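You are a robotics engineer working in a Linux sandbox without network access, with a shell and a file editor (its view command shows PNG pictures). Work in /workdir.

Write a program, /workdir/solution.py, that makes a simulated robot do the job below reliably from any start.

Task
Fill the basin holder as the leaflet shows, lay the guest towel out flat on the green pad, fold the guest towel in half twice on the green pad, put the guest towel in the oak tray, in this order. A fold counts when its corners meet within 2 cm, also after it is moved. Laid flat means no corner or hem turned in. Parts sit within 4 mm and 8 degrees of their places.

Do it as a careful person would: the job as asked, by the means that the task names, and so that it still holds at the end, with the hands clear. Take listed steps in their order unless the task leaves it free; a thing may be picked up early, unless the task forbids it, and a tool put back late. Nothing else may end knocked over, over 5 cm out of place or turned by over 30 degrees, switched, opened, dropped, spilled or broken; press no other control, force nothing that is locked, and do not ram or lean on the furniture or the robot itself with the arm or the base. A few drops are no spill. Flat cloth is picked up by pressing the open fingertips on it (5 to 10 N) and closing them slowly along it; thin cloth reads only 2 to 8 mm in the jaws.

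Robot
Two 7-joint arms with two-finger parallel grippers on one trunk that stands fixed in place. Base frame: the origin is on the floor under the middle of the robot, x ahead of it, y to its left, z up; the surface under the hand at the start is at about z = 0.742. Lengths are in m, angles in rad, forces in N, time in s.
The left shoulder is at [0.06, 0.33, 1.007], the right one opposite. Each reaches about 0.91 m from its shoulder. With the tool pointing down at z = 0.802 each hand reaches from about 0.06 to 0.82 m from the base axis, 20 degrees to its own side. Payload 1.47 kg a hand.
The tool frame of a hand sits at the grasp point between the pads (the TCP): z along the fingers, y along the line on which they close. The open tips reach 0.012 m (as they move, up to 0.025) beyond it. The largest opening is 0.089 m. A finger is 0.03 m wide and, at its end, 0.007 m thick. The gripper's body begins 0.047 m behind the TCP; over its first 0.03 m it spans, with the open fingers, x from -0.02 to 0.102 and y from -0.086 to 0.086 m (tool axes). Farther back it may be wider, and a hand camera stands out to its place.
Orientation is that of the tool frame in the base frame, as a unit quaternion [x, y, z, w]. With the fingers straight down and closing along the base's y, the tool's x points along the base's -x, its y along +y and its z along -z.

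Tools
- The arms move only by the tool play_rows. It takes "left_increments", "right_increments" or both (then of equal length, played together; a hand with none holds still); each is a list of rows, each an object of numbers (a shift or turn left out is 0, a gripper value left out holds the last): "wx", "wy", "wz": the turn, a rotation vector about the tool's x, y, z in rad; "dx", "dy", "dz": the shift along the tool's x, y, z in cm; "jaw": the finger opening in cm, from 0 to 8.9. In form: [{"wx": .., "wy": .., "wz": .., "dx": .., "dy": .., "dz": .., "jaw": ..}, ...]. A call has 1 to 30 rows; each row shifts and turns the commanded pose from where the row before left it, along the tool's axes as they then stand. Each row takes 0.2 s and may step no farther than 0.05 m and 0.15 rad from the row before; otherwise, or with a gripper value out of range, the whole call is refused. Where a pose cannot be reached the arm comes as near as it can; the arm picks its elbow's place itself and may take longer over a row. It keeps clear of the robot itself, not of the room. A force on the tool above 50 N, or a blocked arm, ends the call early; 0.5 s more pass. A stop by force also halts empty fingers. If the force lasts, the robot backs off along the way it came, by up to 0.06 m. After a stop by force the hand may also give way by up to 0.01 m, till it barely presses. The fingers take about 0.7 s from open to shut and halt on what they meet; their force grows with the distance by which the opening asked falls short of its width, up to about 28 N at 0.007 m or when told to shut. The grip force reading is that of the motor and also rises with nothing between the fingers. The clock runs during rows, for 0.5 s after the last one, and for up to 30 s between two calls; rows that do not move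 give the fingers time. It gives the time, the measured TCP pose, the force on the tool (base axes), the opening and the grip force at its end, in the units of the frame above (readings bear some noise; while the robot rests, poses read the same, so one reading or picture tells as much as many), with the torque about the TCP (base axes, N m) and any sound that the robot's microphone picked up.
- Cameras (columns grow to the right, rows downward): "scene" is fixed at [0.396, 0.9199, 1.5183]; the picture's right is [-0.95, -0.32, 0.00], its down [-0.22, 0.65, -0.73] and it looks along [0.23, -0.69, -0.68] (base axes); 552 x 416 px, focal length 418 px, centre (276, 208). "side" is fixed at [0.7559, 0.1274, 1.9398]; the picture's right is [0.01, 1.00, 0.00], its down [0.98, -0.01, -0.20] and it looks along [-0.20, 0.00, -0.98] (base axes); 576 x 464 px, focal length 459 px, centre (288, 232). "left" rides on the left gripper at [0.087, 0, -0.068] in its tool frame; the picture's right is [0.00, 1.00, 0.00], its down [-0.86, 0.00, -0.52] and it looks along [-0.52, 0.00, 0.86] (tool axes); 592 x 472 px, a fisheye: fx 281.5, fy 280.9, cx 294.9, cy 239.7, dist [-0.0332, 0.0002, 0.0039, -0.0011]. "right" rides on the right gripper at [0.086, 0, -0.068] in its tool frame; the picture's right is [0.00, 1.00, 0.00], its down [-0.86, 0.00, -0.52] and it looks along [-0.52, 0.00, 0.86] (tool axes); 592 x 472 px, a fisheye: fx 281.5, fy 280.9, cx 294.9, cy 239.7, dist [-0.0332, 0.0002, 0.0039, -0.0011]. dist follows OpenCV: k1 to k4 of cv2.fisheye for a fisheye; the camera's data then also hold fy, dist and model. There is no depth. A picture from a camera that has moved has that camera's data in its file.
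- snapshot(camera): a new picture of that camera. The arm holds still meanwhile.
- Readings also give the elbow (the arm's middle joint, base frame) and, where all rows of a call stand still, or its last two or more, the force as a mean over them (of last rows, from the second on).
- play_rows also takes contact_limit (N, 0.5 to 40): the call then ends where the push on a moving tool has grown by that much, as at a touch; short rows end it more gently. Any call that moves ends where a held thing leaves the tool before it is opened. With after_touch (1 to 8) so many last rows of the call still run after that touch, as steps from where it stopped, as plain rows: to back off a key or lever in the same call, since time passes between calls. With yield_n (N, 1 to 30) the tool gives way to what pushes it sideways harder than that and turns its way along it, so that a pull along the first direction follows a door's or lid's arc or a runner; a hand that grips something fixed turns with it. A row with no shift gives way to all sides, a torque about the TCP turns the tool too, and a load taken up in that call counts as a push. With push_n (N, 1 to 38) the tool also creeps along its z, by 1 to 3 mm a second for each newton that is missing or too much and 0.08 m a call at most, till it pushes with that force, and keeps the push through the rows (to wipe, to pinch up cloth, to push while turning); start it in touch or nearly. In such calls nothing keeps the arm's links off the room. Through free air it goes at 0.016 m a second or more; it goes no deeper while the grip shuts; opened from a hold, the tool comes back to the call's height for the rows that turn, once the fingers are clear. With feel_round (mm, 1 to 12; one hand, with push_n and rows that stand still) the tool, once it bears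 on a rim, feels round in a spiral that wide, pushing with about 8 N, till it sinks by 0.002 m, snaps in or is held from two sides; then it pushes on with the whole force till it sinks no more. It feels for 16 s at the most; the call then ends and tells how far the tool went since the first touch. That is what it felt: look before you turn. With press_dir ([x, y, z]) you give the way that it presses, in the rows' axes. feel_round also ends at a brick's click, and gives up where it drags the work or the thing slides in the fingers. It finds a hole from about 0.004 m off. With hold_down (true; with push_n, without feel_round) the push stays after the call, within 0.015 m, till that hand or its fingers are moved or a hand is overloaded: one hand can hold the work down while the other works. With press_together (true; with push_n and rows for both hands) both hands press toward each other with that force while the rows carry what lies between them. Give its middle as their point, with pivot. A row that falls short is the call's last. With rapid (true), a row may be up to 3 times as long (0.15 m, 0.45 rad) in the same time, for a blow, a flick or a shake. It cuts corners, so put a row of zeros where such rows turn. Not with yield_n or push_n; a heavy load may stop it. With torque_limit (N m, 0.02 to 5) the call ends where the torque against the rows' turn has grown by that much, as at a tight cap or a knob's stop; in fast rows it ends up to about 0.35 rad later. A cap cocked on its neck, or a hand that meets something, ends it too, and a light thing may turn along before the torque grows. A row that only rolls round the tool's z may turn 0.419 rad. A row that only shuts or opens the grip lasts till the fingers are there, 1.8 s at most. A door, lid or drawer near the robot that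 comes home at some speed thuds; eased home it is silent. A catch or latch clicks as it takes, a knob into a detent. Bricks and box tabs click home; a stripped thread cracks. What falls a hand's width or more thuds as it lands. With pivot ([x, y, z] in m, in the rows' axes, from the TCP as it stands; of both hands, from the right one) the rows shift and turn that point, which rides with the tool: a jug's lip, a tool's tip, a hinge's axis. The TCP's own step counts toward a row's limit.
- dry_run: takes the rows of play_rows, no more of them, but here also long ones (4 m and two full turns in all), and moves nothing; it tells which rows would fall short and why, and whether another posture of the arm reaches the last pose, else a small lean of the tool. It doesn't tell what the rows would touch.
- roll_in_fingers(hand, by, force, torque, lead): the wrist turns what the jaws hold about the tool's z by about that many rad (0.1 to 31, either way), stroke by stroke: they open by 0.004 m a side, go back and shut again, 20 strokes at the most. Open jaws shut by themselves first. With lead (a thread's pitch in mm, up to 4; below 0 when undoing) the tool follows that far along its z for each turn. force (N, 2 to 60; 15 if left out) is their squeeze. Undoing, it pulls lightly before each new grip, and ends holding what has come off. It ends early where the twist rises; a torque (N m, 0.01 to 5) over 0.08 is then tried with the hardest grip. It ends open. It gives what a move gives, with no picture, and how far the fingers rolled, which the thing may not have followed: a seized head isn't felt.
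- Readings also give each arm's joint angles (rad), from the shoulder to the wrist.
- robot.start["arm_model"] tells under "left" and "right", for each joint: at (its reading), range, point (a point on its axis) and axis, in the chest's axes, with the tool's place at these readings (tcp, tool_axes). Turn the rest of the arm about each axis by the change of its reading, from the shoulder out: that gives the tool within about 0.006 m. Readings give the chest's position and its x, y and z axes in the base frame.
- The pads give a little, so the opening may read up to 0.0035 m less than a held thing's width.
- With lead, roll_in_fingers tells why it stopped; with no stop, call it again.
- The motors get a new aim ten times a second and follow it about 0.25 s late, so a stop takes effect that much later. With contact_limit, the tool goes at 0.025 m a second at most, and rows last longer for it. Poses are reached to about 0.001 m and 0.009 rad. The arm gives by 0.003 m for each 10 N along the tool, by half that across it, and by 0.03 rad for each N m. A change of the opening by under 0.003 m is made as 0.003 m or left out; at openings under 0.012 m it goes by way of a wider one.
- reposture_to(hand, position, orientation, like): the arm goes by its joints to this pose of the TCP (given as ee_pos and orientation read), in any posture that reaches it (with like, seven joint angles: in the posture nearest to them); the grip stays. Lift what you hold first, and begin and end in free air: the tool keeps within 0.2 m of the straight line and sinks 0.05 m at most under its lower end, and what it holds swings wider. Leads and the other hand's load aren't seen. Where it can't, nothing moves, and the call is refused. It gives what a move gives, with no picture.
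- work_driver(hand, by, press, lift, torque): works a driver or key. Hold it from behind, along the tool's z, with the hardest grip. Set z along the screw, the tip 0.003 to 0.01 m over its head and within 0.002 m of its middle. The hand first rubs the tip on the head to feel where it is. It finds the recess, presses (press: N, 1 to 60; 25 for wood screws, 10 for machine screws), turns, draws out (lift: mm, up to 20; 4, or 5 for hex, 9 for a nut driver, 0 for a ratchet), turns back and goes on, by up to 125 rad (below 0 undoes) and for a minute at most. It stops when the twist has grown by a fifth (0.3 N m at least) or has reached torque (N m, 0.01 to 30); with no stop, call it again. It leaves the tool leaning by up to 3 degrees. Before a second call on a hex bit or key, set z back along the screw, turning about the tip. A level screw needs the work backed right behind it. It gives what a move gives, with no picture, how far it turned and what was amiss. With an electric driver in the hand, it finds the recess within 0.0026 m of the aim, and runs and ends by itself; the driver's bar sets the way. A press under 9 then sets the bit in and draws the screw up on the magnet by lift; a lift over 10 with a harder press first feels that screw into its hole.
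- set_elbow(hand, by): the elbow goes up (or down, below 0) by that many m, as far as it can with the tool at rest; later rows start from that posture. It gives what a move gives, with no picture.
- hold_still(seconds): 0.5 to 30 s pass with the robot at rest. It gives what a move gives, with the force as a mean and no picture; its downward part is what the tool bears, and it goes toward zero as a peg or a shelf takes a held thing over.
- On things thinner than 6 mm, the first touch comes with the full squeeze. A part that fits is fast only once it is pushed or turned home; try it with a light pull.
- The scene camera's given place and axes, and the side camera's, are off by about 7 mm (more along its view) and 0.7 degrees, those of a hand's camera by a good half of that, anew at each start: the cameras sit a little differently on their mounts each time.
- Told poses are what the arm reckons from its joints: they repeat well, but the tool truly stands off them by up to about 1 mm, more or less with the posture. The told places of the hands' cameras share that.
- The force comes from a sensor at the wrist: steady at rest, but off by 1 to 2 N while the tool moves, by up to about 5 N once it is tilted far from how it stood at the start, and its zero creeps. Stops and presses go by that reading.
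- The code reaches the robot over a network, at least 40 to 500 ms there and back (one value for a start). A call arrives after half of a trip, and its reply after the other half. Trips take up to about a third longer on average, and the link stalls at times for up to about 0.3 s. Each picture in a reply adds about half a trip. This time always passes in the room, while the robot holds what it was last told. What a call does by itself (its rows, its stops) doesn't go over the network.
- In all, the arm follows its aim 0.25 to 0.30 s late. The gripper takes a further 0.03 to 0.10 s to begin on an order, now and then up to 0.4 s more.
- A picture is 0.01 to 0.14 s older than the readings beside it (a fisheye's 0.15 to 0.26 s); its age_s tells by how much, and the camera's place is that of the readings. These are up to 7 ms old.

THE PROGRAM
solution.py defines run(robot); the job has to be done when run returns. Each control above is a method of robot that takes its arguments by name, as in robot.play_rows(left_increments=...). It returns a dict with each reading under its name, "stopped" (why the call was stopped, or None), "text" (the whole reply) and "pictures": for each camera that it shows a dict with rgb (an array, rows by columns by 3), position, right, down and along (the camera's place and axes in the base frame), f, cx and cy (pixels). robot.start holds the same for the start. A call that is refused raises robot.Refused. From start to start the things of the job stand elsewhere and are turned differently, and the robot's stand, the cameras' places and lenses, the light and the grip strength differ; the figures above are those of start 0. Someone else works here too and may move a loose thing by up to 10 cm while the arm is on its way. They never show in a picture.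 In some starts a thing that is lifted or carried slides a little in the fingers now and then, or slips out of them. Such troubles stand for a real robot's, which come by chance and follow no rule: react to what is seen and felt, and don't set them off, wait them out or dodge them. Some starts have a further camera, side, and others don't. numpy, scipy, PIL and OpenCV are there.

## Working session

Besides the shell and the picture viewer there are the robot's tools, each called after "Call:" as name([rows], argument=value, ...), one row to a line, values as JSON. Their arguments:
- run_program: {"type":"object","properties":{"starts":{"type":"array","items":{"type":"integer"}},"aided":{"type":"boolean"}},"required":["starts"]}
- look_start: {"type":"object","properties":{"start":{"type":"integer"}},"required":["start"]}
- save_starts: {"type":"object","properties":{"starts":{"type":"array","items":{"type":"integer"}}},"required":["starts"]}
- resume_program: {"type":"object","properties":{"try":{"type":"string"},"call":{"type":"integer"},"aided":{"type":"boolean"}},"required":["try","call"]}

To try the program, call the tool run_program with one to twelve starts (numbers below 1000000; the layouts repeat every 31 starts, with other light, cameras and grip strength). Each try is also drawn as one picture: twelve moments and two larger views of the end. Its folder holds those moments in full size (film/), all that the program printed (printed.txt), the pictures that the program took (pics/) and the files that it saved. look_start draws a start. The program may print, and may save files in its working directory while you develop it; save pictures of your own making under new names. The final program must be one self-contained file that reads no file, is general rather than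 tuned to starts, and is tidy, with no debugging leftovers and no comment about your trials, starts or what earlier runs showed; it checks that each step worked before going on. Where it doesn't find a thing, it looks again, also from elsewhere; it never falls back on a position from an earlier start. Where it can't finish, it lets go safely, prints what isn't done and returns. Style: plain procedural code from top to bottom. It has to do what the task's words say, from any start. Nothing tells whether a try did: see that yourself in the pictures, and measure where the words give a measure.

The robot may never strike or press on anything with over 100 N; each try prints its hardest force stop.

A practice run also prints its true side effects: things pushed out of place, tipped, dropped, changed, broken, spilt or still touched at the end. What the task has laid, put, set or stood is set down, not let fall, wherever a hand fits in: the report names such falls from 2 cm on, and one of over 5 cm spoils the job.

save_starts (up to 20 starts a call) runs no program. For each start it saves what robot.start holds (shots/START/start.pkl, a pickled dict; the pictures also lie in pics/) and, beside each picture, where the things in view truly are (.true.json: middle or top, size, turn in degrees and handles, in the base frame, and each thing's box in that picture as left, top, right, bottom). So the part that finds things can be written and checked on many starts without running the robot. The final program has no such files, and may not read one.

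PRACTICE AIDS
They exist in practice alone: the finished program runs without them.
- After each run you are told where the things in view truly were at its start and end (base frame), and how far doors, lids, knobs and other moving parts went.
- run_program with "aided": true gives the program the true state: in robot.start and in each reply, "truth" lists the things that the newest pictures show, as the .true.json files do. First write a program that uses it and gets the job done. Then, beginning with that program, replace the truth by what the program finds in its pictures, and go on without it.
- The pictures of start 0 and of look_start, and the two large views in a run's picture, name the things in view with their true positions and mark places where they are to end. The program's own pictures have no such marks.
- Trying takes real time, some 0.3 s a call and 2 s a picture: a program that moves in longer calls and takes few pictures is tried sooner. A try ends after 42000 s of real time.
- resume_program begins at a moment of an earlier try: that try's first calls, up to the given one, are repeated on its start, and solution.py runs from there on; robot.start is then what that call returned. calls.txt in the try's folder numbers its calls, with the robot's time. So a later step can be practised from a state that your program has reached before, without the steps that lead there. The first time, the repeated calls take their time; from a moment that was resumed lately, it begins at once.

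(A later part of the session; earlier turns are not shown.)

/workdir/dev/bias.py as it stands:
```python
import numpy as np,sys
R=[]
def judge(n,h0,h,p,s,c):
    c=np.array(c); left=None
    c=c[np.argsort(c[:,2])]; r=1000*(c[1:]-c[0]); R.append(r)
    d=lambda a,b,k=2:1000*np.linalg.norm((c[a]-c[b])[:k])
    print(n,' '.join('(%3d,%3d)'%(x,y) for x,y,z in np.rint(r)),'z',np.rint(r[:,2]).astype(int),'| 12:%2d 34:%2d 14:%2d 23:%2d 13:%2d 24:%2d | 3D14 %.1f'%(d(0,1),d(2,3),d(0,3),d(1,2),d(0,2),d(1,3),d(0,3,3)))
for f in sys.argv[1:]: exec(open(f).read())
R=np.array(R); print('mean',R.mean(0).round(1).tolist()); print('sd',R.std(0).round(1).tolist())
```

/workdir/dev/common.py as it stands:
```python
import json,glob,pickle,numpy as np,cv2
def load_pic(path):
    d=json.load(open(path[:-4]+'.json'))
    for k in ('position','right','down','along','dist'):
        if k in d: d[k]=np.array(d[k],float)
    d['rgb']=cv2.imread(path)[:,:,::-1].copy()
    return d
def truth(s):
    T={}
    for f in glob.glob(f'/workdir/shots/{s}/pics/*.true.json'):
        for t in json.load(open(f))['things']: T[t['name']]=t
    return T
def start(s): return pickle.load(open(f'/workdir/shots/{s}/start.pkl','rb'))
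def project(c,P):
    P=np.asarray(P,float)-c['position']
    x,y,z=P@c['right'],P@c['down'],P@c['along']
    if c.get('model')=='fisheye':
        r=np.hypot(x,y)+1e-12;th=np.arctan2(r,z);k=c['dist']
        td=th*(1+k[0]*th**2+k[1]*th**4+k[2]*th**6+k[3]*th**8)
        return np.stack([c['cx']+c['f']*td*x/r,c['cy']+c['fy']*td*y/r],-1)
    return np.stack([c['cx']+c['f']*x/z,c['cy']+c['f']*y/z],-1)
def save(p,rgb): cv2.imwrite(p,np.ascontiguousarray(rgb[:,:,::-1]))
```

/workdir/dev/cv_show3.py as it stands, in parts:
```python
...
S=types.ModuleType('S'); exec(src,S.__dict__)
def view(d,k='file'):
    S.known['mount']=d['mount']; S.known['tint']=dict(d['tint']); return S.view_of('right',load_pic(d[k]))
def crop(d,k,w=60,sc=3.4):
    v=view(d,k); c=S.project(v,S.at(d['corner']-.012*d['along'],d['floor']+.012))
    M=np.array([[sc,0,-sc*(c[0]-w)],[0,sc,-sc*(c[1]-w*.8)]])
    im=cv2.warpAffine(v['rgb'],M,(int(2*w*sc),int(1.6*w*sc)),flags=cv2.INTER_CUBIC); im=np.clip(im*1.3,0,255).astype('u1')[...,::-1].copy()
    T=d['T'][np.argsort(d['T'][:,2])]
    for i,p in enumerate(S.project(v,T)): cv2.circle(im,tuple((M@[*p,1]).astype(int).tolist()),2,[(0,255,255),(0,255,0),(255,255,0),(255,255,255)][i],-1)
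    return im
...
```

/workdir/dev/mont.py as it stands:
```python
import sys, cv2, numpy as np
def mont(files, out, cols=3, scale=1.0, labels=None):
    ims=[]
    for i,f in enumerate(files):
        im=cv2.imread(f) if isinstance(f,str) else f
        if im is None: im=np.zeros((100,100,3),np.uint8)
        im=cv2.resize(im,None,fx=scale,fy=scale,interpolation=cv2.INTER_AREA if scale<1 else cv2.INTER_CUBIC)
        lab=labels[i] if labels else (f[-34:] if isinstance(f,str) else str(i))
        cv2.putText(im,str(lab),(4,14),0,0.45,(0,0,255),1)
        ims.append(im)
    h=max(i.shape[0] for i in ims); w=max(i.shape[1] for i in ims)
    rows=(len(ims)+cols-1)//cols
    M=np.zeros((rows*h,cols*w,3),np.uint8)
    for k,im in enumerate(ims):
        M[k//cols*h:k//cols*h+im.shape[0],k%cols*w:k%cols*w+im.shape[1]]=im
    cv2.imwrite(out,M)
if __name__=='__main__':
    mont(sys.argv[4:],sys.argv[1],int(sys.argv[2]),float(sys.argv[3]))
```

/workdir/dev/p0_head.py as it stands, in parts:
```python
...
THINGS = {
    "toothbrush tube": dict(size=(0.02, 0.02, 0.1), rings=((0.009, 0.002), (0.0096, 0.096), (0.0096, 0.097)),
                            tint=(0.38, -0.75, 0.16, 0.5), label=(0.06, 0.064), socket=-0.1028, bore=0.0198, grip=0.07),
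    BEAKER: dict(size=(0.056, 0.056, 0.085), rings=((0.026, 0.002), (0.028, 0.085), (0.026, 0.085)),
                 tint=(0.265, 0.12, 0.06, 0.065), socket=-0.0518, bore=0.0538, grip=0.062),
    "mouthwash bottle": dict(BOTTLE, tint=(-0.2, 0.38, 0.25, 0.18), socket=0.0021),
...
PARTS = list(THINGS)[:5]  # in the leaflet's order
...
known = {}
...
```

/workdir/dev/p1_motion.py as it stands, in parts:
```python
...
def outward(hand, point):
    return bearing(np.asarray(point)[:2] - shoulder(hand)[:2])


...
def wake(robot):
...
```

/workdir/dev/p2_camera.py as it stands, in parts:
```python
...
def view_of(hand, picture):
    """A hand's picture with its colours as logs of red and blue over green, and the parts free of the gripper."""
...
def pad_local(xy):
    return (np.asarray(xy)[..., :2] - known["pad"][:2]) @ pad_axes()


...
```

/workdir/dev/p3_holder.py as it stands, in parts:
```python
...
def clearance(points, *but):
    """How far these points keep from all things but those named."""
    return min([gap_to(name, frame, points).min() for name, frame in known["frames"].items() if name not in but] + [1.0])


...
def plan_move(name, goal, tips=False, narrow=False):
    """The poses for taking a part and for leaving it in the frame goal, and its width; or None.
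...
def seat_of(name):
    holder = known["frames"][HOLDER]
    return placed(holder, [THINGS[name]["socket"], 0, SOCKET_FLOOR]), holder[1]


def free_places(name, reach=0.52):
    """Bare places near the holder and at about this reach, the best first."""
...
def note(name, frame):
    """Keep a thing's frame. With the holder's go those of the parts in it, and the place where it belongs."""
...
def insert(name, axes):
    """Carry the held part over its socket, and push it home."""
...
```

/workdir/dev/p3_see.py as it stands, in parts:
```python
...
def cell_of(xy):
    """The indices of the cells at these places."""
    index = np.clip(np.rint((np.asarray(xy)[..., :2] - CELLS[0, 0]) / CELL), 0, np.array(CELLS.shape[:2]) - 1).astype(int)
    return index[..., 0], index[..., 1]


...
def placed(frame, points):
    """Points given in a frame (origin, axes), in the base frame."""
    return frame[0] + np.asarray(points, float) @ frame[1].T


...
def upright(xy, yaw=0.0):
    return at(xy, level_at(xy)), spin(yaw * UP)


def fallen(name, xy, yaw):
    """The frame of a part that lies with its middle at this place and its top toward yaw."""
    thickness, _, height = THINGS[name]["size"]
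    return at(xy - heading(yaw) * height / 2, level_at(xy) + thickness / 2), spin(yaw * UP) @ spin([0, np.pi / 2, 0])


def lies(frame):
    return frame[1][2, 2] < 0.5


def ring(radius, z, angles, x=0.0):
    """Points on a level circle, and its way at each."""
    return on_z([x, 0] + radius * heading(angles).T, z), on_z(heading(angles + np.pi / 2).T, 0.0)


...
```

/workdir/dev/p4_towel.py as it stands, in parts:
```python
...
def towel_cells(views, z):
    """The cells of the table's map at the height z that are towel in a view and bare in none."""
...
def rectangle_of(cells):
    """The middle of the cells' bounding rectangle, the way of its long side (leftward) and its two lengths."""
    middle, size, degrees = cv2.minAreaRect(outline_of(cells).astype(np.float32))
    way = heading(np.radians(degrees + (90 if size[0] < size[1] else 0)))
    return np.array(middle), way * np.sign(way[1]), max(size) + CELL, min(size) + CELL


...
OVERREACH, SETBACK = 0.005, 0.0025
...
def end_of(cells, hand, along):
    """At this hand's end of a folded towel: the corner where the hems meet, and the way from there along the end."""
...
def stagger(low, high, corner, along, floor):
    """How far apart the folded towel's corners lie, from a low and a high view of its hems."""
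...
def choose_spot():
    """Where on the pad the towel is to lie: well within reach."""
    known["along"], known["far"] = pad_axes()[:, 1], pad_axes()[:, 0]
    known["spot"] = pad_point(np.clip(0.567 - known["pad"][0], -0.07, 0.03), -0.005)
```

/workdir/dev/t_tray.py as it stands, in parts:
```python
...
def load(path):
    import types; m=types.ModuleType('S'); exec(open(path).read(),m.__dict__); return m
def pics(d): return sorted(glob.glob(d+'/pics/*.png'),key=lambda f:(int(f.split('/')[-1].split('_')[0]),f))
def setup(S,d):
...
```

View /workdir/v/a.png

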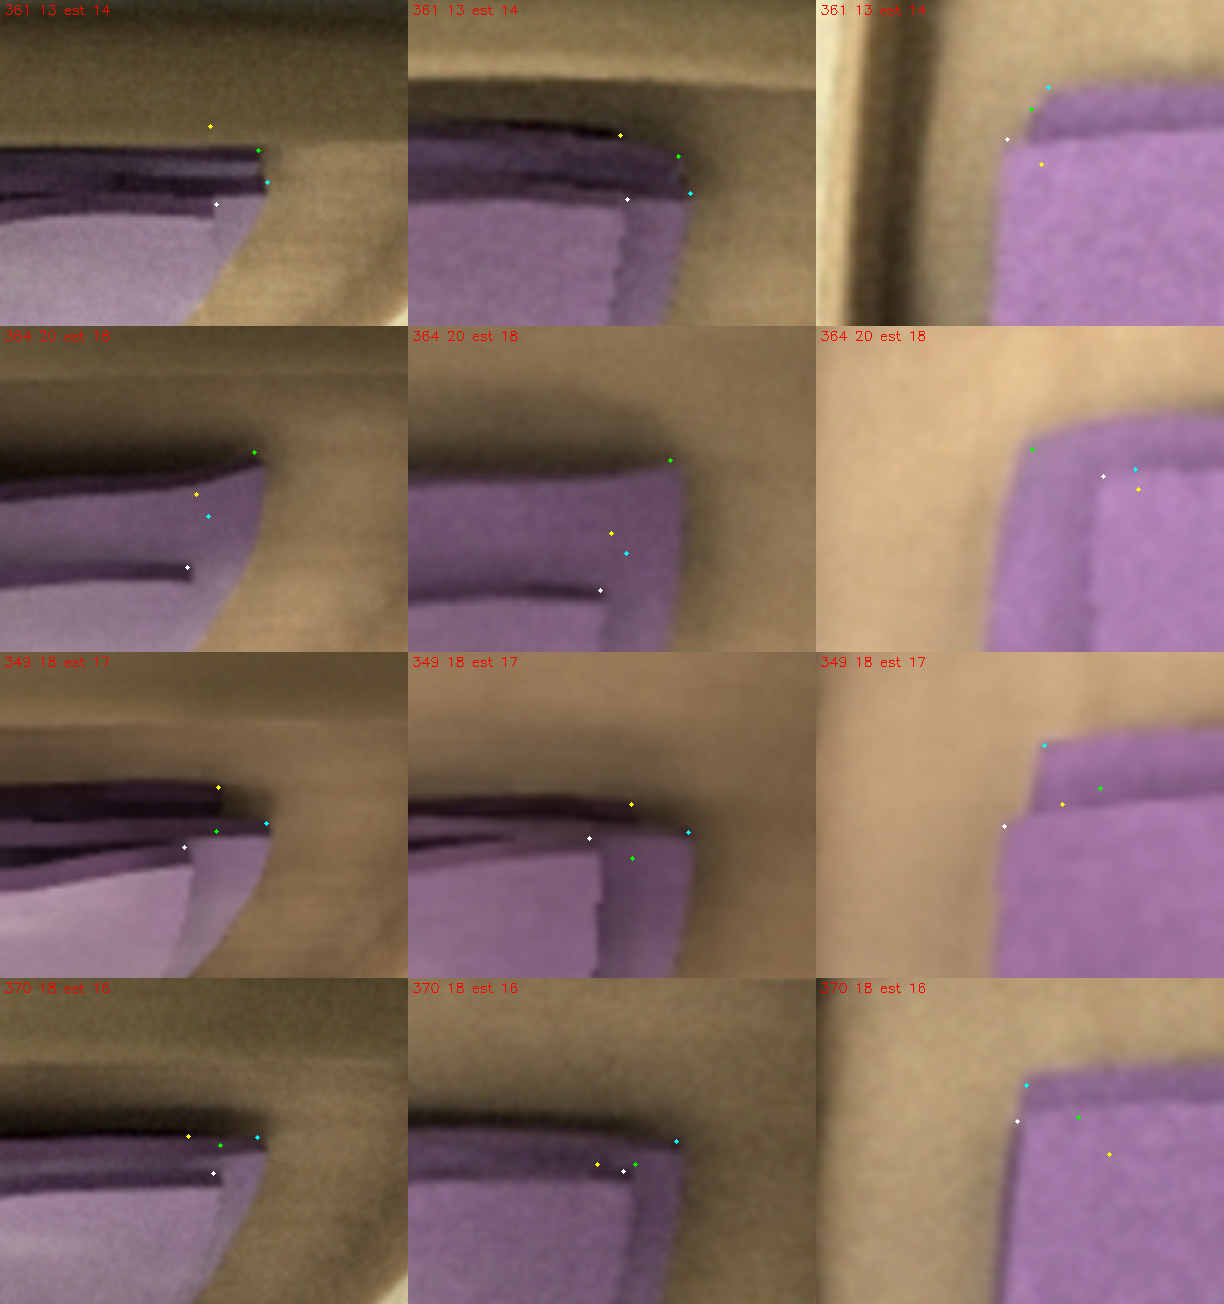

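```bash
cd /workdir/dev; cat > t_stag4.py <<'E'
from cv_show3 import *
import cv_show3
out=[]
for d in sum([pickle.load(open(f'/tmp/cv{k}.pkl','rb')) for k in('','2','3')],[]):
    al=d['along']; T=d['T']; M=1000*np.linalg.norm(T[:,None,:2]-T[None,:,:2],axis=-1).max()
    lo=view(d); hi=view(d,'high' if d.get('high') else 'top' if d.get('top') else 'file')
    try: e=1000*S.stagger(lo,hi,d['corner'],al,d['floor']); p=np.rint(1000*np.array(S.known['parts'])).astype(int).tolist()
    except S.Trouble as t: e,p=99,str(t)[-15:]
    out.append((M,e,f"{d['run'][1:3]}/{d['run'][-3:]} {'tray' if d['floor']>.745 else 'pad '} {'H' if d.get('high') else 'T' if d.get('top') else '-'} true {M:4.1f} est {e:4.1f} {p}"))
for M,e,l in sorted(out):
    if M>16 or e>16: print(l)
A=np.array([(M,e) for M,e,l in out]); print(len(A))
for th in(14,15,16,17,18,19): a=A[A[:,1]<=th]; print(th,len(a),np.sort(a[:,0])[-4:].round(1))
# on-pad estimates of run 028
for d in pickle.load(open('/tmp/cv3.pkl','rb')):
    D='/workdir/runs/'+d['run']; R=setup(S,D); S.choose_spot()
    z=[json.load(open(f[:-4]+'.json'))['position'] for f in R]
    for i,f in enumerate(R):
        if z[i][2]<.9 and z[i][1]>-.2 and i+1<len(R):
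            n=int(R[i-1].split('/')[-1][:3]); L=[g for g in pics(D) if g.endswith('left.png') and int(g.split('/')[-1][:3])<n+1][-1]
            cells=S.towel_cells([S.view_of('left',load_pic(L)),S.view_of('right',load_pic(R[i-1]))],S.PAD_Z+3.7*S.LAYER)
            al=S.rectangle_of(cells)[1]; c,_=S.end_of(cells,'left',al)
            e=S.stagger(S.view_of('right',load_pic(f)),S.view_of('right',load_pic(R[i+1])),c,al,S.PAD_Z)
            print(d['run'],'pad est',round(1000*e,1),np.rint(1000*np.array(S.known['parts'])).astype(int).tolist())
E
python3 t_stag4.py; python3 bias.py r028.txt
```

```text
25/t67 tray H true 15.0 est 16.9 [[10, 0], [16, 3], [-6, 2]]
26/327 tray T true 15.1 est 16.5 [[12, 0], [16, 1], [-5, 1]]
24/t39 tray - true 15.6 est 16.6 [[9, 0], [13, 10], [-4, 5]]
25/t50 tray H true 15.7 est 16.3 [[14, 8], [12, 0], [2, -13]]
27/315 tray T true 15.8 est 18.7 [[3, 18], [5, 6], [-2, -12]]
25/t43 pad  H true 16.0 est 11.5 [[4, 0], [11, 0], [-8, 2]]
24/t86 pad  - true 16.0 est 12.5 [[3, 0], [13, 0], [-10, -2]]
25/t88 pad  H true 16.1 est 18.5 [[8, 0], [19, 0], [-10, 3]]
27/334 tray T true 16.2 est 17.2 [[14, 11], [11, 0], [3, -11]]
24/t34 pad  - true 16.3 est 16.0 [[5, 2], [16, 0], [-11, -9]]
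25/t38 pad  H true 16.4 est 17.2 [[5, 0], [12, 3], [-7, 16]]
24/t86 tray - true 16.5 est 16.0 [[16, 0], [10, 9], [6, 7]]
24/t86 pad  - true 16.6 est 16.0 [[7, 0], [14, 7], [-7, 8]]
24/t40 tray - true 16.6 est 15.5 [[10, 0], [15, 0], [-6, 1]]
25/t88 pad  H true 16.8 est 19.0 [[8, 0], [18, 6], [-10, 7]]
24/t74 pad  - true 17.0 est 15.8 [[6, 2], [15, 3], [-10, -3]]
25/t71 pad  H true 17.0 est 12.5 [[5, 0], [12, 0], [-7, -1]]
24/t44 tray - true 17.0 est 18.5 [[19, 0], [7, 0], [11, -6]]
25/t50 pad  H true 17.3 est 17.5 [[8, 0], [18, 0], [-10, 0]]
28/349 tray H true 17.7 est 16.5 [[16, 1], [11, 0], [6, -8]]
25/t63 pad  H true 17.8 est 14.0 [[6, 0], [14, 0], [-8, 11]]
27/317 tray T true 17.8 est 14.4 [[12, 9], [7, 0], [4, -10]]
27/322 tray T true 17.9 est 15.2 [[12, 9], [8, 12], [4, -1]]
25/t43 pad  H true 17.9 est 13.0 [[7, 0], [13, 1], [-6, 11]]
24/t39 pad  - true 18.0 est 14.2 [[6, 0], [14, 2], [-8, -1]]
25/t63 pad  H true 18.2 est 18.0 [[10, 0], [18, 0], [-8, -1]]
25/t92 pad  H true 18.4 est 16.0 [[6, 0], [16, 0], [-10, 1]]
28/370 tray H true 18.4 est 16.4 [[11, 0], [2, 0], [9, -14]]
25/t75 pad  H true 19.0 est 12.5 [[7, 0], [12, 0], [-5, 4]]
27/311 tray T true 19.1 est 16.3 [[16, 0], [11, 12], [4, 8]]
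26/321 tray T true 19.2 est 15.2 [[12, 9], [5, 3], [7, -8]]
27/319 tray T true 19.3 est 17.0 [[17, 0], [11, 0], [6, 0]]
25/t63 tray H true 19.4 est 18.0 [[18, 0], [14, 0], [4, -1]]
25/t50 tray H true 19.7 est 18.5 [[18, 0], [13, 0], [6, -1]]
24/t74 tray - true 19.8 est 11.5 [[0, 10], [10, 5], [-10, -7]]
24/t36 pad  - true 20.1 est 17.5 [[8, 0], [18, 0], [-9, -6]]
28/364 tray H true 20.1 est 17.5 [[18, 0], [1, 0], [16, 3]]
25/t82 pad  H true 21.0 est 22.5 [[14, 0], [23, 0], [-9, -1]]
24/t61 pad  - true 21.1 est 23.0 [[23, 0], [1, 0], [22, 5]]
27/333 tray T true 21.5 est 17.7 [[16, 8], [9, 6], [7, -5]]
24/t44 pad  - true 23.2 est 19.5 [[16, 0], [20, 0], [-4, 0]]
25/t82 pad  H true 24.0 est 23.0 [[9, 0], [23, 0], [-14, 13]]
24/t61 pad  - true 24.5 est 25.5 [[24, 0], [2, 0], [22, 12]]
24/t61 tray - true 26.1 est 28.5 [[28, 0], [2, 0], [26, 7]]
24/t32 pad  - true 27.0 est 25.5 [[15, 0], [26, 0], [-11, -6]]
24/t32 pad  - true 27.0 est 24.0 [[21, 0], [24, 0], [-4, -3]]
25/t85 pad  H true 27.1 est 99.0 lded towel open
24/t32 pad  - true 28.8 est 27.5 [[20, 0], [28, 0], [-8, -6]]
24/t32 pad  - true 29.0 est 25.5 [[16, 0], [26, 0], [-9, 0]]
24/t32 tray - true 30.8 est 28.5 [[14, 0], [28, 0], [-14, -1]]
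24/t40 pad  - true 31.0 est 33.0 [[33, 0], [12, 3], [21, 11]]
25/t88 tray H true 31.0 est 31.0 [[9, 0], [31, 0], [-22, -10]]
24/t36 pad  - true 31.0 est 29.0 [[29, 0], [5, 2], [24, 1]]
24/t57 pad  - true 31.1 est 24.5 [[16, 0], [24, 0], [-8, -2]]
24/t40 tray - true 36.2 est 34.5 [[35, 0], [13, 6], [22, 7]]
24/t36 tray - true 39.4 est 31.5 [[32, 0], [2, 0], [30, -3]]
24/t44 tray - true 83.1 est 99.0  all its layers
24/t61 tray - true 211.9 est 99.0  all its layers
102
14 42 [17.  17.9 19.  19.8]
15 51 [17.9 18.  19.  19.8]
16 60 [18.  19.  19.2 19.8]
17 69 [19.1 19.2 19.3 19.8]
18 75 [19.8 20.1 20.1 21.5]
19 82 [19.8 20.1 20.1 21.5]
028_start361 pad est 15.6 [[8, 0], [15, 2], [-7, 2]]
361 (  9,  1) ( 11, -3) ( -1,  2) z [ 6 11 18] | 12: 9 34:13 14: 2 23: 4 13:11 24:10 | 3D14 18.1
364 (  9, 18) (  2,  0) ( -4,  4) z [ 1  5 18] | 12:20 34: 7 14: 5 23:19 13: 2 24:19 | 3D14 18.9
342 (  4,  1) ( 11, -5) ( -2, -1) z [ 6 10 17] | 12: 4 34:13 14: 2 23: 9 13:12 24: 6 | 3D14 17.1
350 (  7, -3) (  8, -6) ( -4, -2) z [ 4 10 20] | 12: 7 34:12 14: 4 23: 3 13:10 24:11 | 3D14 20.5
349 (  0, -7) (  8,  2) ( -9,  7) z [ 6  9 16] | 12: 7 34:17 14:11 23:12 13: 8 24:16 | 3D14 19.6
357 (  8, -6) (  7, -3) ( -1, -2) z [ 3  8 16] | 12:10 34: 8 14: 2 23: 3 13: 7 24: 9 | 3D14 16.2
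359 (  7,  0) (  8, -5) ( -2, -4) z [ 5 11 18] | 12: 6 34:10 14: 4 23: 5 13: 9 24: 9 | 3D14 18.5
360 (  5, -1) (  7,  0) ( -3,  8) z [ 5 11 17] | 12: 5 34:12 14: 8 23: 2 13: 6 24:12 | 3D14 19.0
362 (  5, -1) ( 10,  3) ( -4,  3) z [ 5 11 18] | 12: 5 34:14 14: 5 23: 6 13:10 24: 9 | 3D14 18.7
366 (  5, -3) (  8,  4) (  1,  2) z [ 4  9 17] | 12: 5 34: 7 14: 2 23: 7 13: 8 24: 6 | 3D14 17.1
370 (  6,  5) ( 12, 14) (  2, 14) z [ 5  8 16] | 12: 7 34:10 14:14 23:10 13:18 24: 9 | 3D14 21.4
mean [[5.9, 0.4, 4.5], [8.4, 0.1, 9.4], [-2.5, 2.8, 17.4]]
sd [[2.5, 6.4, 1.4], [2.6, 5.5, 1.8], [2.8, 5.0, 1.1]]Traceback (most recent call last):
  File "/workdir/dev/t_stag4.py", line 23, in <module>
    e=S.stagger(S.view_of('right',load_pic(f)),S.view_of('right',load_pic(R[i+1])),c,al,S.PAD_Z)
  File "<string>", line 1748, in stagger
S.Trouble: the folded towel's hems are not seen
```

```bash
cd /workdir/dev; cat > t_padest.py <<'E'
from cv_show3 import *
ims=[];labs=[]
for D in sorted(glob.glob(f'/workdir/runs/{sys.argv[1]}_start*')):
    R=setup(S,D); S.choose_spot()
    J=[json.load(open(f[:-4]+'.json')) for f in R]
    for i,f in enumerate(R[:-1]):
        p,q=np.array(J[i]['position']),np.array(J[i+1]['position'])
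        if abs(q[2]-p[2]-.09)<.004 and np.linalg.norm((q-p)[:2])<.004 and abs(S.pad_local(p)[1])<.3 and abs(J[i]['along'][1])>.5 and J[i]['along'][1]*1>0:
            n=int(R[i-1].split('/')[-1].split('_')[0]); L=[g for g in pics(D) if g.endswith('left.png') and int(g.split('/')[-1].split('_')[0])<n+1][-1]
            cells=S.towel_cells([S.view_of('left',load_pic(L)),S.view_of('right',load_pic(R[i-1]))],S.PAD_Z+3.7*S.LAYER)
            al=S.rectangle_of(cells)[1]; c,_=S.end_of(cells,'left',al)
            try: e=S.stagger(S.view_of('right',load_pic(f)),S.view_of('right',load_pic(R[i+1])),c,al,S.PAD_Z)
            except S.Trouble as t: print(D,t); continue
            print(D[-12:],'pad est',round(1000*e,1),np.rint(1000*np.array(S.known['parts'])).astype(int).tolist())
            d=dict(mount=S.known['mount'],tint=S.known['tint'],file=f,high=R[i+1],corner=c,along=al,floor=S.PAD_Z,T=np.zeros((1,3)))
            ims+=[crop(d,'file',50,3),crop(d,'high',35,4.28)]; labs+=[f'{D[-3:]} {1000*e:.0f}']*2
        elif p[2]<.9: print(D[-12:],f[-14:],p.round(2),np.round(J[i]['along'],2)) if len(sys.argv)>2 else 0
if ims: mont(ims,'../v/a.png',6,1,labs)
E
python3 t_padest.py 028 v | head -40
```

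```text
028_start342 /234_right.png [0.31 0.09 0.84] [ 0.91  0.   -0.42]
028_start342 /261_right.png [ 0.7  -0.17  0.84] [-0.04 -0.91 -0.41]
028_start349 /270_right.png [0.25 0.01 0.84] [ 0.91  0.   -0.41]
028_start349 /300_right.png [ 0.56 -0.27  0.84] [-0.06 -0.91 -0.41]
028_start350 /288_right.png [0.26 0.08 0.84] [ 0.91  0.02 -0.42]
028_start350 /314_right.png [ 0.56 -0.18  0.84] [-0.08 -0.91 -0.41]
028_start357 /239_right.png [0.26 0.09 0.84] [ 0.91  0.   -0.41]
028_start357 /266_right.png [ 0.6  -0.18  0.84] [-0.1  -0.91 -0.41]
028_start359 /375_right.png [0.26 0.04 0.84] [ 0.91  0.   -0.42]
028_start359 /402_right.png [ 0.64 -0.23  0.84] [-0.05 -0.91 -0.41]
028_start360 /239_right.png [ 0.26 -0.02  0.84] [ 0.91  0.03 -0.42]
028_start360 /266_right.png [ 0.65 -0.27  0.84] [-0.05 -0.91 -0.41]
028_start361 /316_right.png [0.31 0.14 0.84] [ 0.91 -0.01 -0.41]
028_start361 /343_right.png [ 0.7  -0.1   0.84] [-0.04 -0.91 -0.41]
028_start362 /233_right.png [0.26 0.05 0.84] [ 0.91 -0.   -0.43]
028_start362 /260_right.png [ 0.6  -0.22  0.84] [-0.04 -0.91 -0.41]
028_start364 /248_right.png [0.28 0.05 0.84] [ 0.91  0.01 -0.42]
028_start364 /275_right.png [ 0.71 -0.23  0.84] [-0.09 -0.91 -0.4 ]
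028_start366 /254_right.png [0.24 0.01 0.84] [ 0.91 -0.03 -0.42]
028_start366 /281_right.png [ 0.54 -0.28  0.84] [-0.02 -0.91 -0.41]
028_start370 /254_right.png [0.26 0.03 0.84] [ 0.91  0.02 -0.42]
028_start370 /284_right.png [ 0.62 -0.23  0.84] [-0.07 -0.91 -0.41]
```

```bash
cd /workdir/dev; sed -i 's/ and abs(S.pad_local(p)\[1\])<.3 and abs(J\[i\]\[.along.\]\[1\])>.5 and J\[i\]\[.along.\]\[1\]\*1>0:/ and p[2]<.9 and J[i]["along"][0]>.7:/' t_padest.py; python3 t_padest.py 028
```

```text
028_start342 pad est 12.0 [[5, 0], [12, 0], [-7, -1]]
028_start349 pad est 12.5 [[9, 0], [13, 0], [-4, 1]]
028_start350 pad est 10.6 [[6, 0], [11, 2], [-5, 6]]
028_start357 pad est 11.0 [[2, 0], [11, 0], [-10, 1]]
028_start359 pad est 8.5 [[3, 0], [9, 0], [-6, 1]]
028_start360 pad est 10.5 [[6, 0], [10, 0], [-4, -5]]
028_start361 pad est 15.6 [[8, 0], [15, 2], [-7, 2]]
028_start362 pad est 10.2 [[9, 0], [2, 0], [7, -7]]
028_start364 pad est 14.9 [[11, 0], [1, 0], [9, 11]]
028_start366 pad est 16.0 [[6, 0], [16, 0], [-10, 1]]
028_start370 pad est 11.5 [[11, 0], [2, 0], [9, -4]]
```

View /workdir/v/a.png

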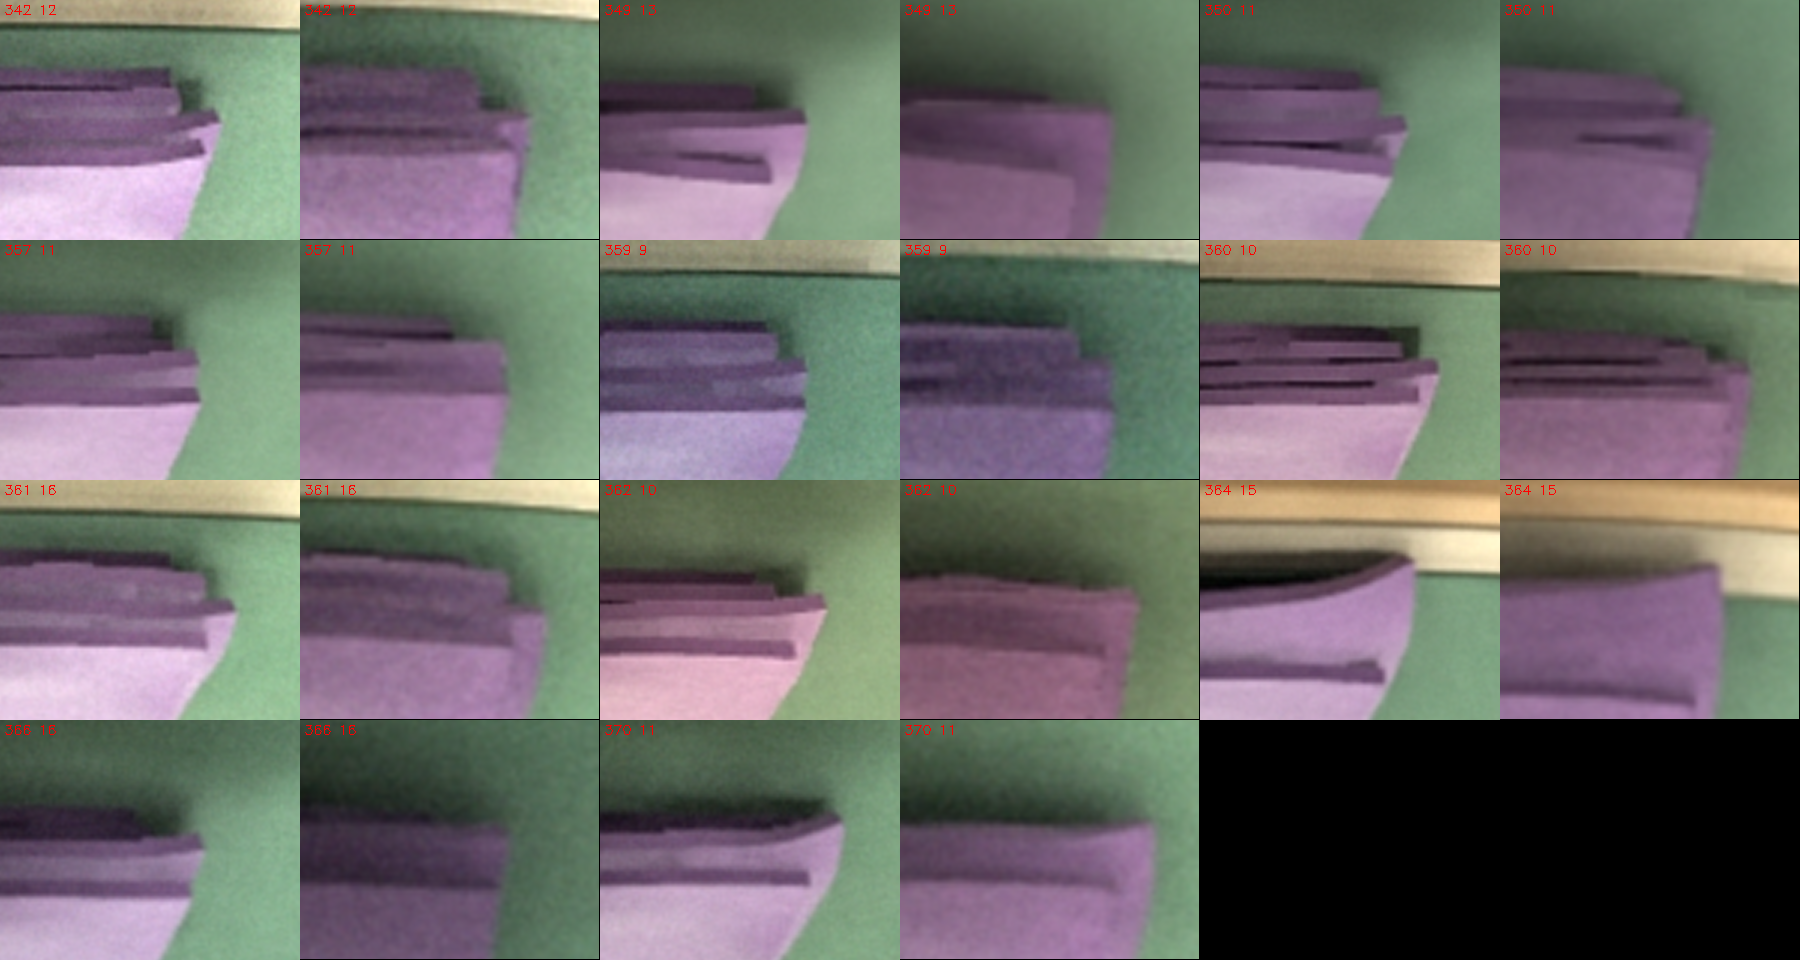

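```bash
cd /workdir
cat > dev/t_mc.py <<'E'
# Monte Carlo: a part has fallen near its way; can the planner get at it?
import sys,time,types,pickle; sys.path.insert(0,'/workdir/dev')
from common import *
np.set_printoptions(precision=3,suppress=True,linewidth=200)
S=types.ModuleType('S')
src=''.join(open(f'/workdir/dev/{n}.py').read() for n in('p0_head','p1_motion','p2_camera','p3_see','p3_holder','p4_towel'))
exec(compile('\n'.join(l for l in src.split('\n') if '#DBG' not in l),'S','exec'),S.__dict__)
K=S.known
def body(name,f):
    t,w,h=S.THINGS[name]['size']
    if name==S.SOAP: P=[(a*t/2,b*w/2,z) for a in(-1,1) for b in np.linspace(-1,1,6) for z in np.linspace(0,h,6)]
    else: P=np.concatenate([S.ring(t/2,z,np.arange(12)*np.pi/6)[0] for z in np.linspace(0,h,9)])
    return S.placed(f,P)
def scene(seed,stand=False):
    rng=np.random.default_rng(seed); s=seed%31; T=truth(s)
    class R: pass
    R.start=start(s); S.wake(R)
    if any(n not in T for n in S.PARTS+[S.HOLDER,'green pad']): return None
    K['pad']=np.r_[T['green pad']['top'][:2],0]
    k=rng.integers(5); name=S.PARTS[k]; K['seated']=S.PARTS[:k]
    S.note(S.HOLDER,S.upright(np.array(T[S.HOLDER]['centre'][:2]),np.radians(T[S.HOLDER]['yaw'])))
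    for n in S.PARTS[k+1:]: K['frames'][n]=S.upright(np.array(T[n]['centre'][:2]),np.radians(T[n]['yaw']))
    x,y=np.moveaxis(S.pad_local(S.CELLS),-1,0)
    K['table']=(x>-.245)&(x<.3)&(y<.63); K['bare']=K['table']&(y>.12)
    a,b=np.array(T[name]['centre'][:2]),S.seat_of(name)[0][:2]
    for _ in range(100):
        p=a+(b-a)*rng.random()**2*.7; yaw=rng.random()*2*np.pi
        mk=(lambda p:S.upright(p,yaw)) if stand else (lambda p:S.fallen(name,p,yaw))
        if S.clearance(body(name,mk(p)))<0: continue
        d=rng.normal(size=2)*(.015 if stand else .035); f=mk(p)
        for t in np.linspace(0,1,40):
            if S.clearance(body(name,mk(p+t*d)))<0.0005: break
            f=mk(p+t*d)
        if K['table'][S.cell_of(body(name,f))].all(): K['frames'][name]=f; return name
def has_way(name):
    f=K['frames'][name]
    if S.lies(f):
        moves=[(S.upright(xy,S.outward('left',xy)),{}) for xy in S.free_places(name,.62)[:4]]+[(S.fallen(name,xy,S.outward('left',xy)+t),{}) for xy in S.free_places(name)[:3] for t in(1.8,-1.8)]
    else:
        moves=[(S.seat_of(name),{})]+[(S.upright(xy,S.outward('left',xy)),dict(tips=t,narrow=n)) for t in(0,1) for n in(0,1) for xy in S.free_places(name)[:3]]
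    return any(S.plan_move(name,g,**w) for g,w in moves)
if __name__=='__main__':
    stand=len(sys.argv)>3; n=0; bad=[]
    for seed in range(int(sys.argv[1]),int(sys.argv[2])):
        name=scene(seed,stand)
        if not name: continue
        n+=1
        if has_way(name): continue
        F=dict(K['frames']); cure=[]
        for o in F:
            if o==name or o in K['seated']: continue
            K['frames']={k:v for k,v in F.items() if k!=o and not(o==S.HOLDER and k in K['seated'])}
            if o==S.HOLDER: K['frames'][o]=(F[o][0]+[0,0,-1],F[o][1])
            if has_way(name): cure.append(o.split()[-1][:4])
        K['frames']=F; bad.append(seed); print(seed,name,F[name][0],round(S.clearance(body(name,F[name]),name),3),cure,flush=True)
    print(n,len(bad),bad)
E
cd dev; (python3 t_mc.py 0 200 > /tmp/mc1.txt &  python3 t_mc.py 0 200 s > /tmp/mc2.txt; wait); cat /tmp/mc1.txt; echo; cat /tmp/mc2.txt
```

```text
5 hand cream bottle [0.601 0.467 0.755] 0.001 ['soap']
16 mouthwash bottle [0.672 0.373 0.755] 0.001 ['hold']
19 mouthwash bottle [0.769 0.206 0.755] 0.001 ['soap']
25 mouthwash bottle [0.627 0.188 0.755] 0.002 ['hold']
30 toothbrush tube [0.667 0.365 0.75 ] 0.021 ['soap']
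33 wrapped soap [0.632 0.343 0.749] 0.001 ['hold']
46 mouthwash bottle [0.831 0.412 0.755] 0.067 []
49 toothbrush tube [0.72  0.301 0.75 ] 0.002 ['hold']
53 hand cream bottle [0.437 0.336 0.755] 0.001 ['hold']
57 toothbrush tube [0.719 0.293 0.75 ] 0.001 ['hold']
61 mouthwash bottle [0.685 0.42  0.755] 0.001 ['hold']
69 toothbrush tube [0.714 0.254 0.75 ] 0.001 ['bott']
73 wrapped soap [0.668 0.333 0.749] 0.014 ['hold']
75 hand cream bottle [0.63  0.615 0.755] 0.019 ['soap']
77 toothbrush tube [0.67  0.517 0.75 ] 0.017 ['soap']
81 toothbrush tube [0.631 0.25  0.75 ] 0.001 ['bott', 'bott']
94 toothbrush tube [0.818 0.407 0.75 ] 0.039 []
107 toothbrush tube [0.672 0.363 0.75 ] 0.001 ['hold']
111 mouthwash bottle [0.902 0.066 0.755] 0.103 []
112 toothbrush tube [0.647 0.26  0.75 ] 0.021 ['bott']
117 toothbrush tube [0.685 0.312 0.75 ] 0.001 ['bott', 'soap']
119 mouthwash bottle [0.773 0.323 0.755] 0.044 []
125 mouthwash bottle [0.646 0.425 0.755] 0.009 ['soap']
138 hand cream bottle [0.561 0.356 0.755] 0.001 ['hold']
140 hand cream bottle [0.702 0.433 0.755] 0.002 ['soap']
144 tooth beaker [0.73  0.56  0.768] 0.059 []
147 toothbrush tube [0.793 0.387 0.75 ] 0.013 ['hold']
150 mouthwash bottle [0.747 0.301 0.755] 0.001 ['hold']
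152 hand cream bottle [0.445 0.432 0.755] 0.005 ['soap']
166 wrapped soap [0.666 0.37  0.749] 0.001 ['hold']
173 wrapped soap [0.747 0.235 0.749] 0.003 ['hold']
180 tooth beaker [0.438 0.375 0.768] 0.001 ['bott']
187 mouthwash bottle [0.688 0.495 0.755] 0.001 ['soap']
196 tooth beaker [0.753 0.195 0.77 ] 0.081 []
187 34 [5, 16, 19, 25, 30, 33, 46, 49, 53, 57, 61, 69, 73, 75, 77, 81, 94, 107, 111, 112, 117, 119, 125, 138, 140, 144, 147, 150, 152, 166, 173, 180, 187, 196]

187 0 []
```

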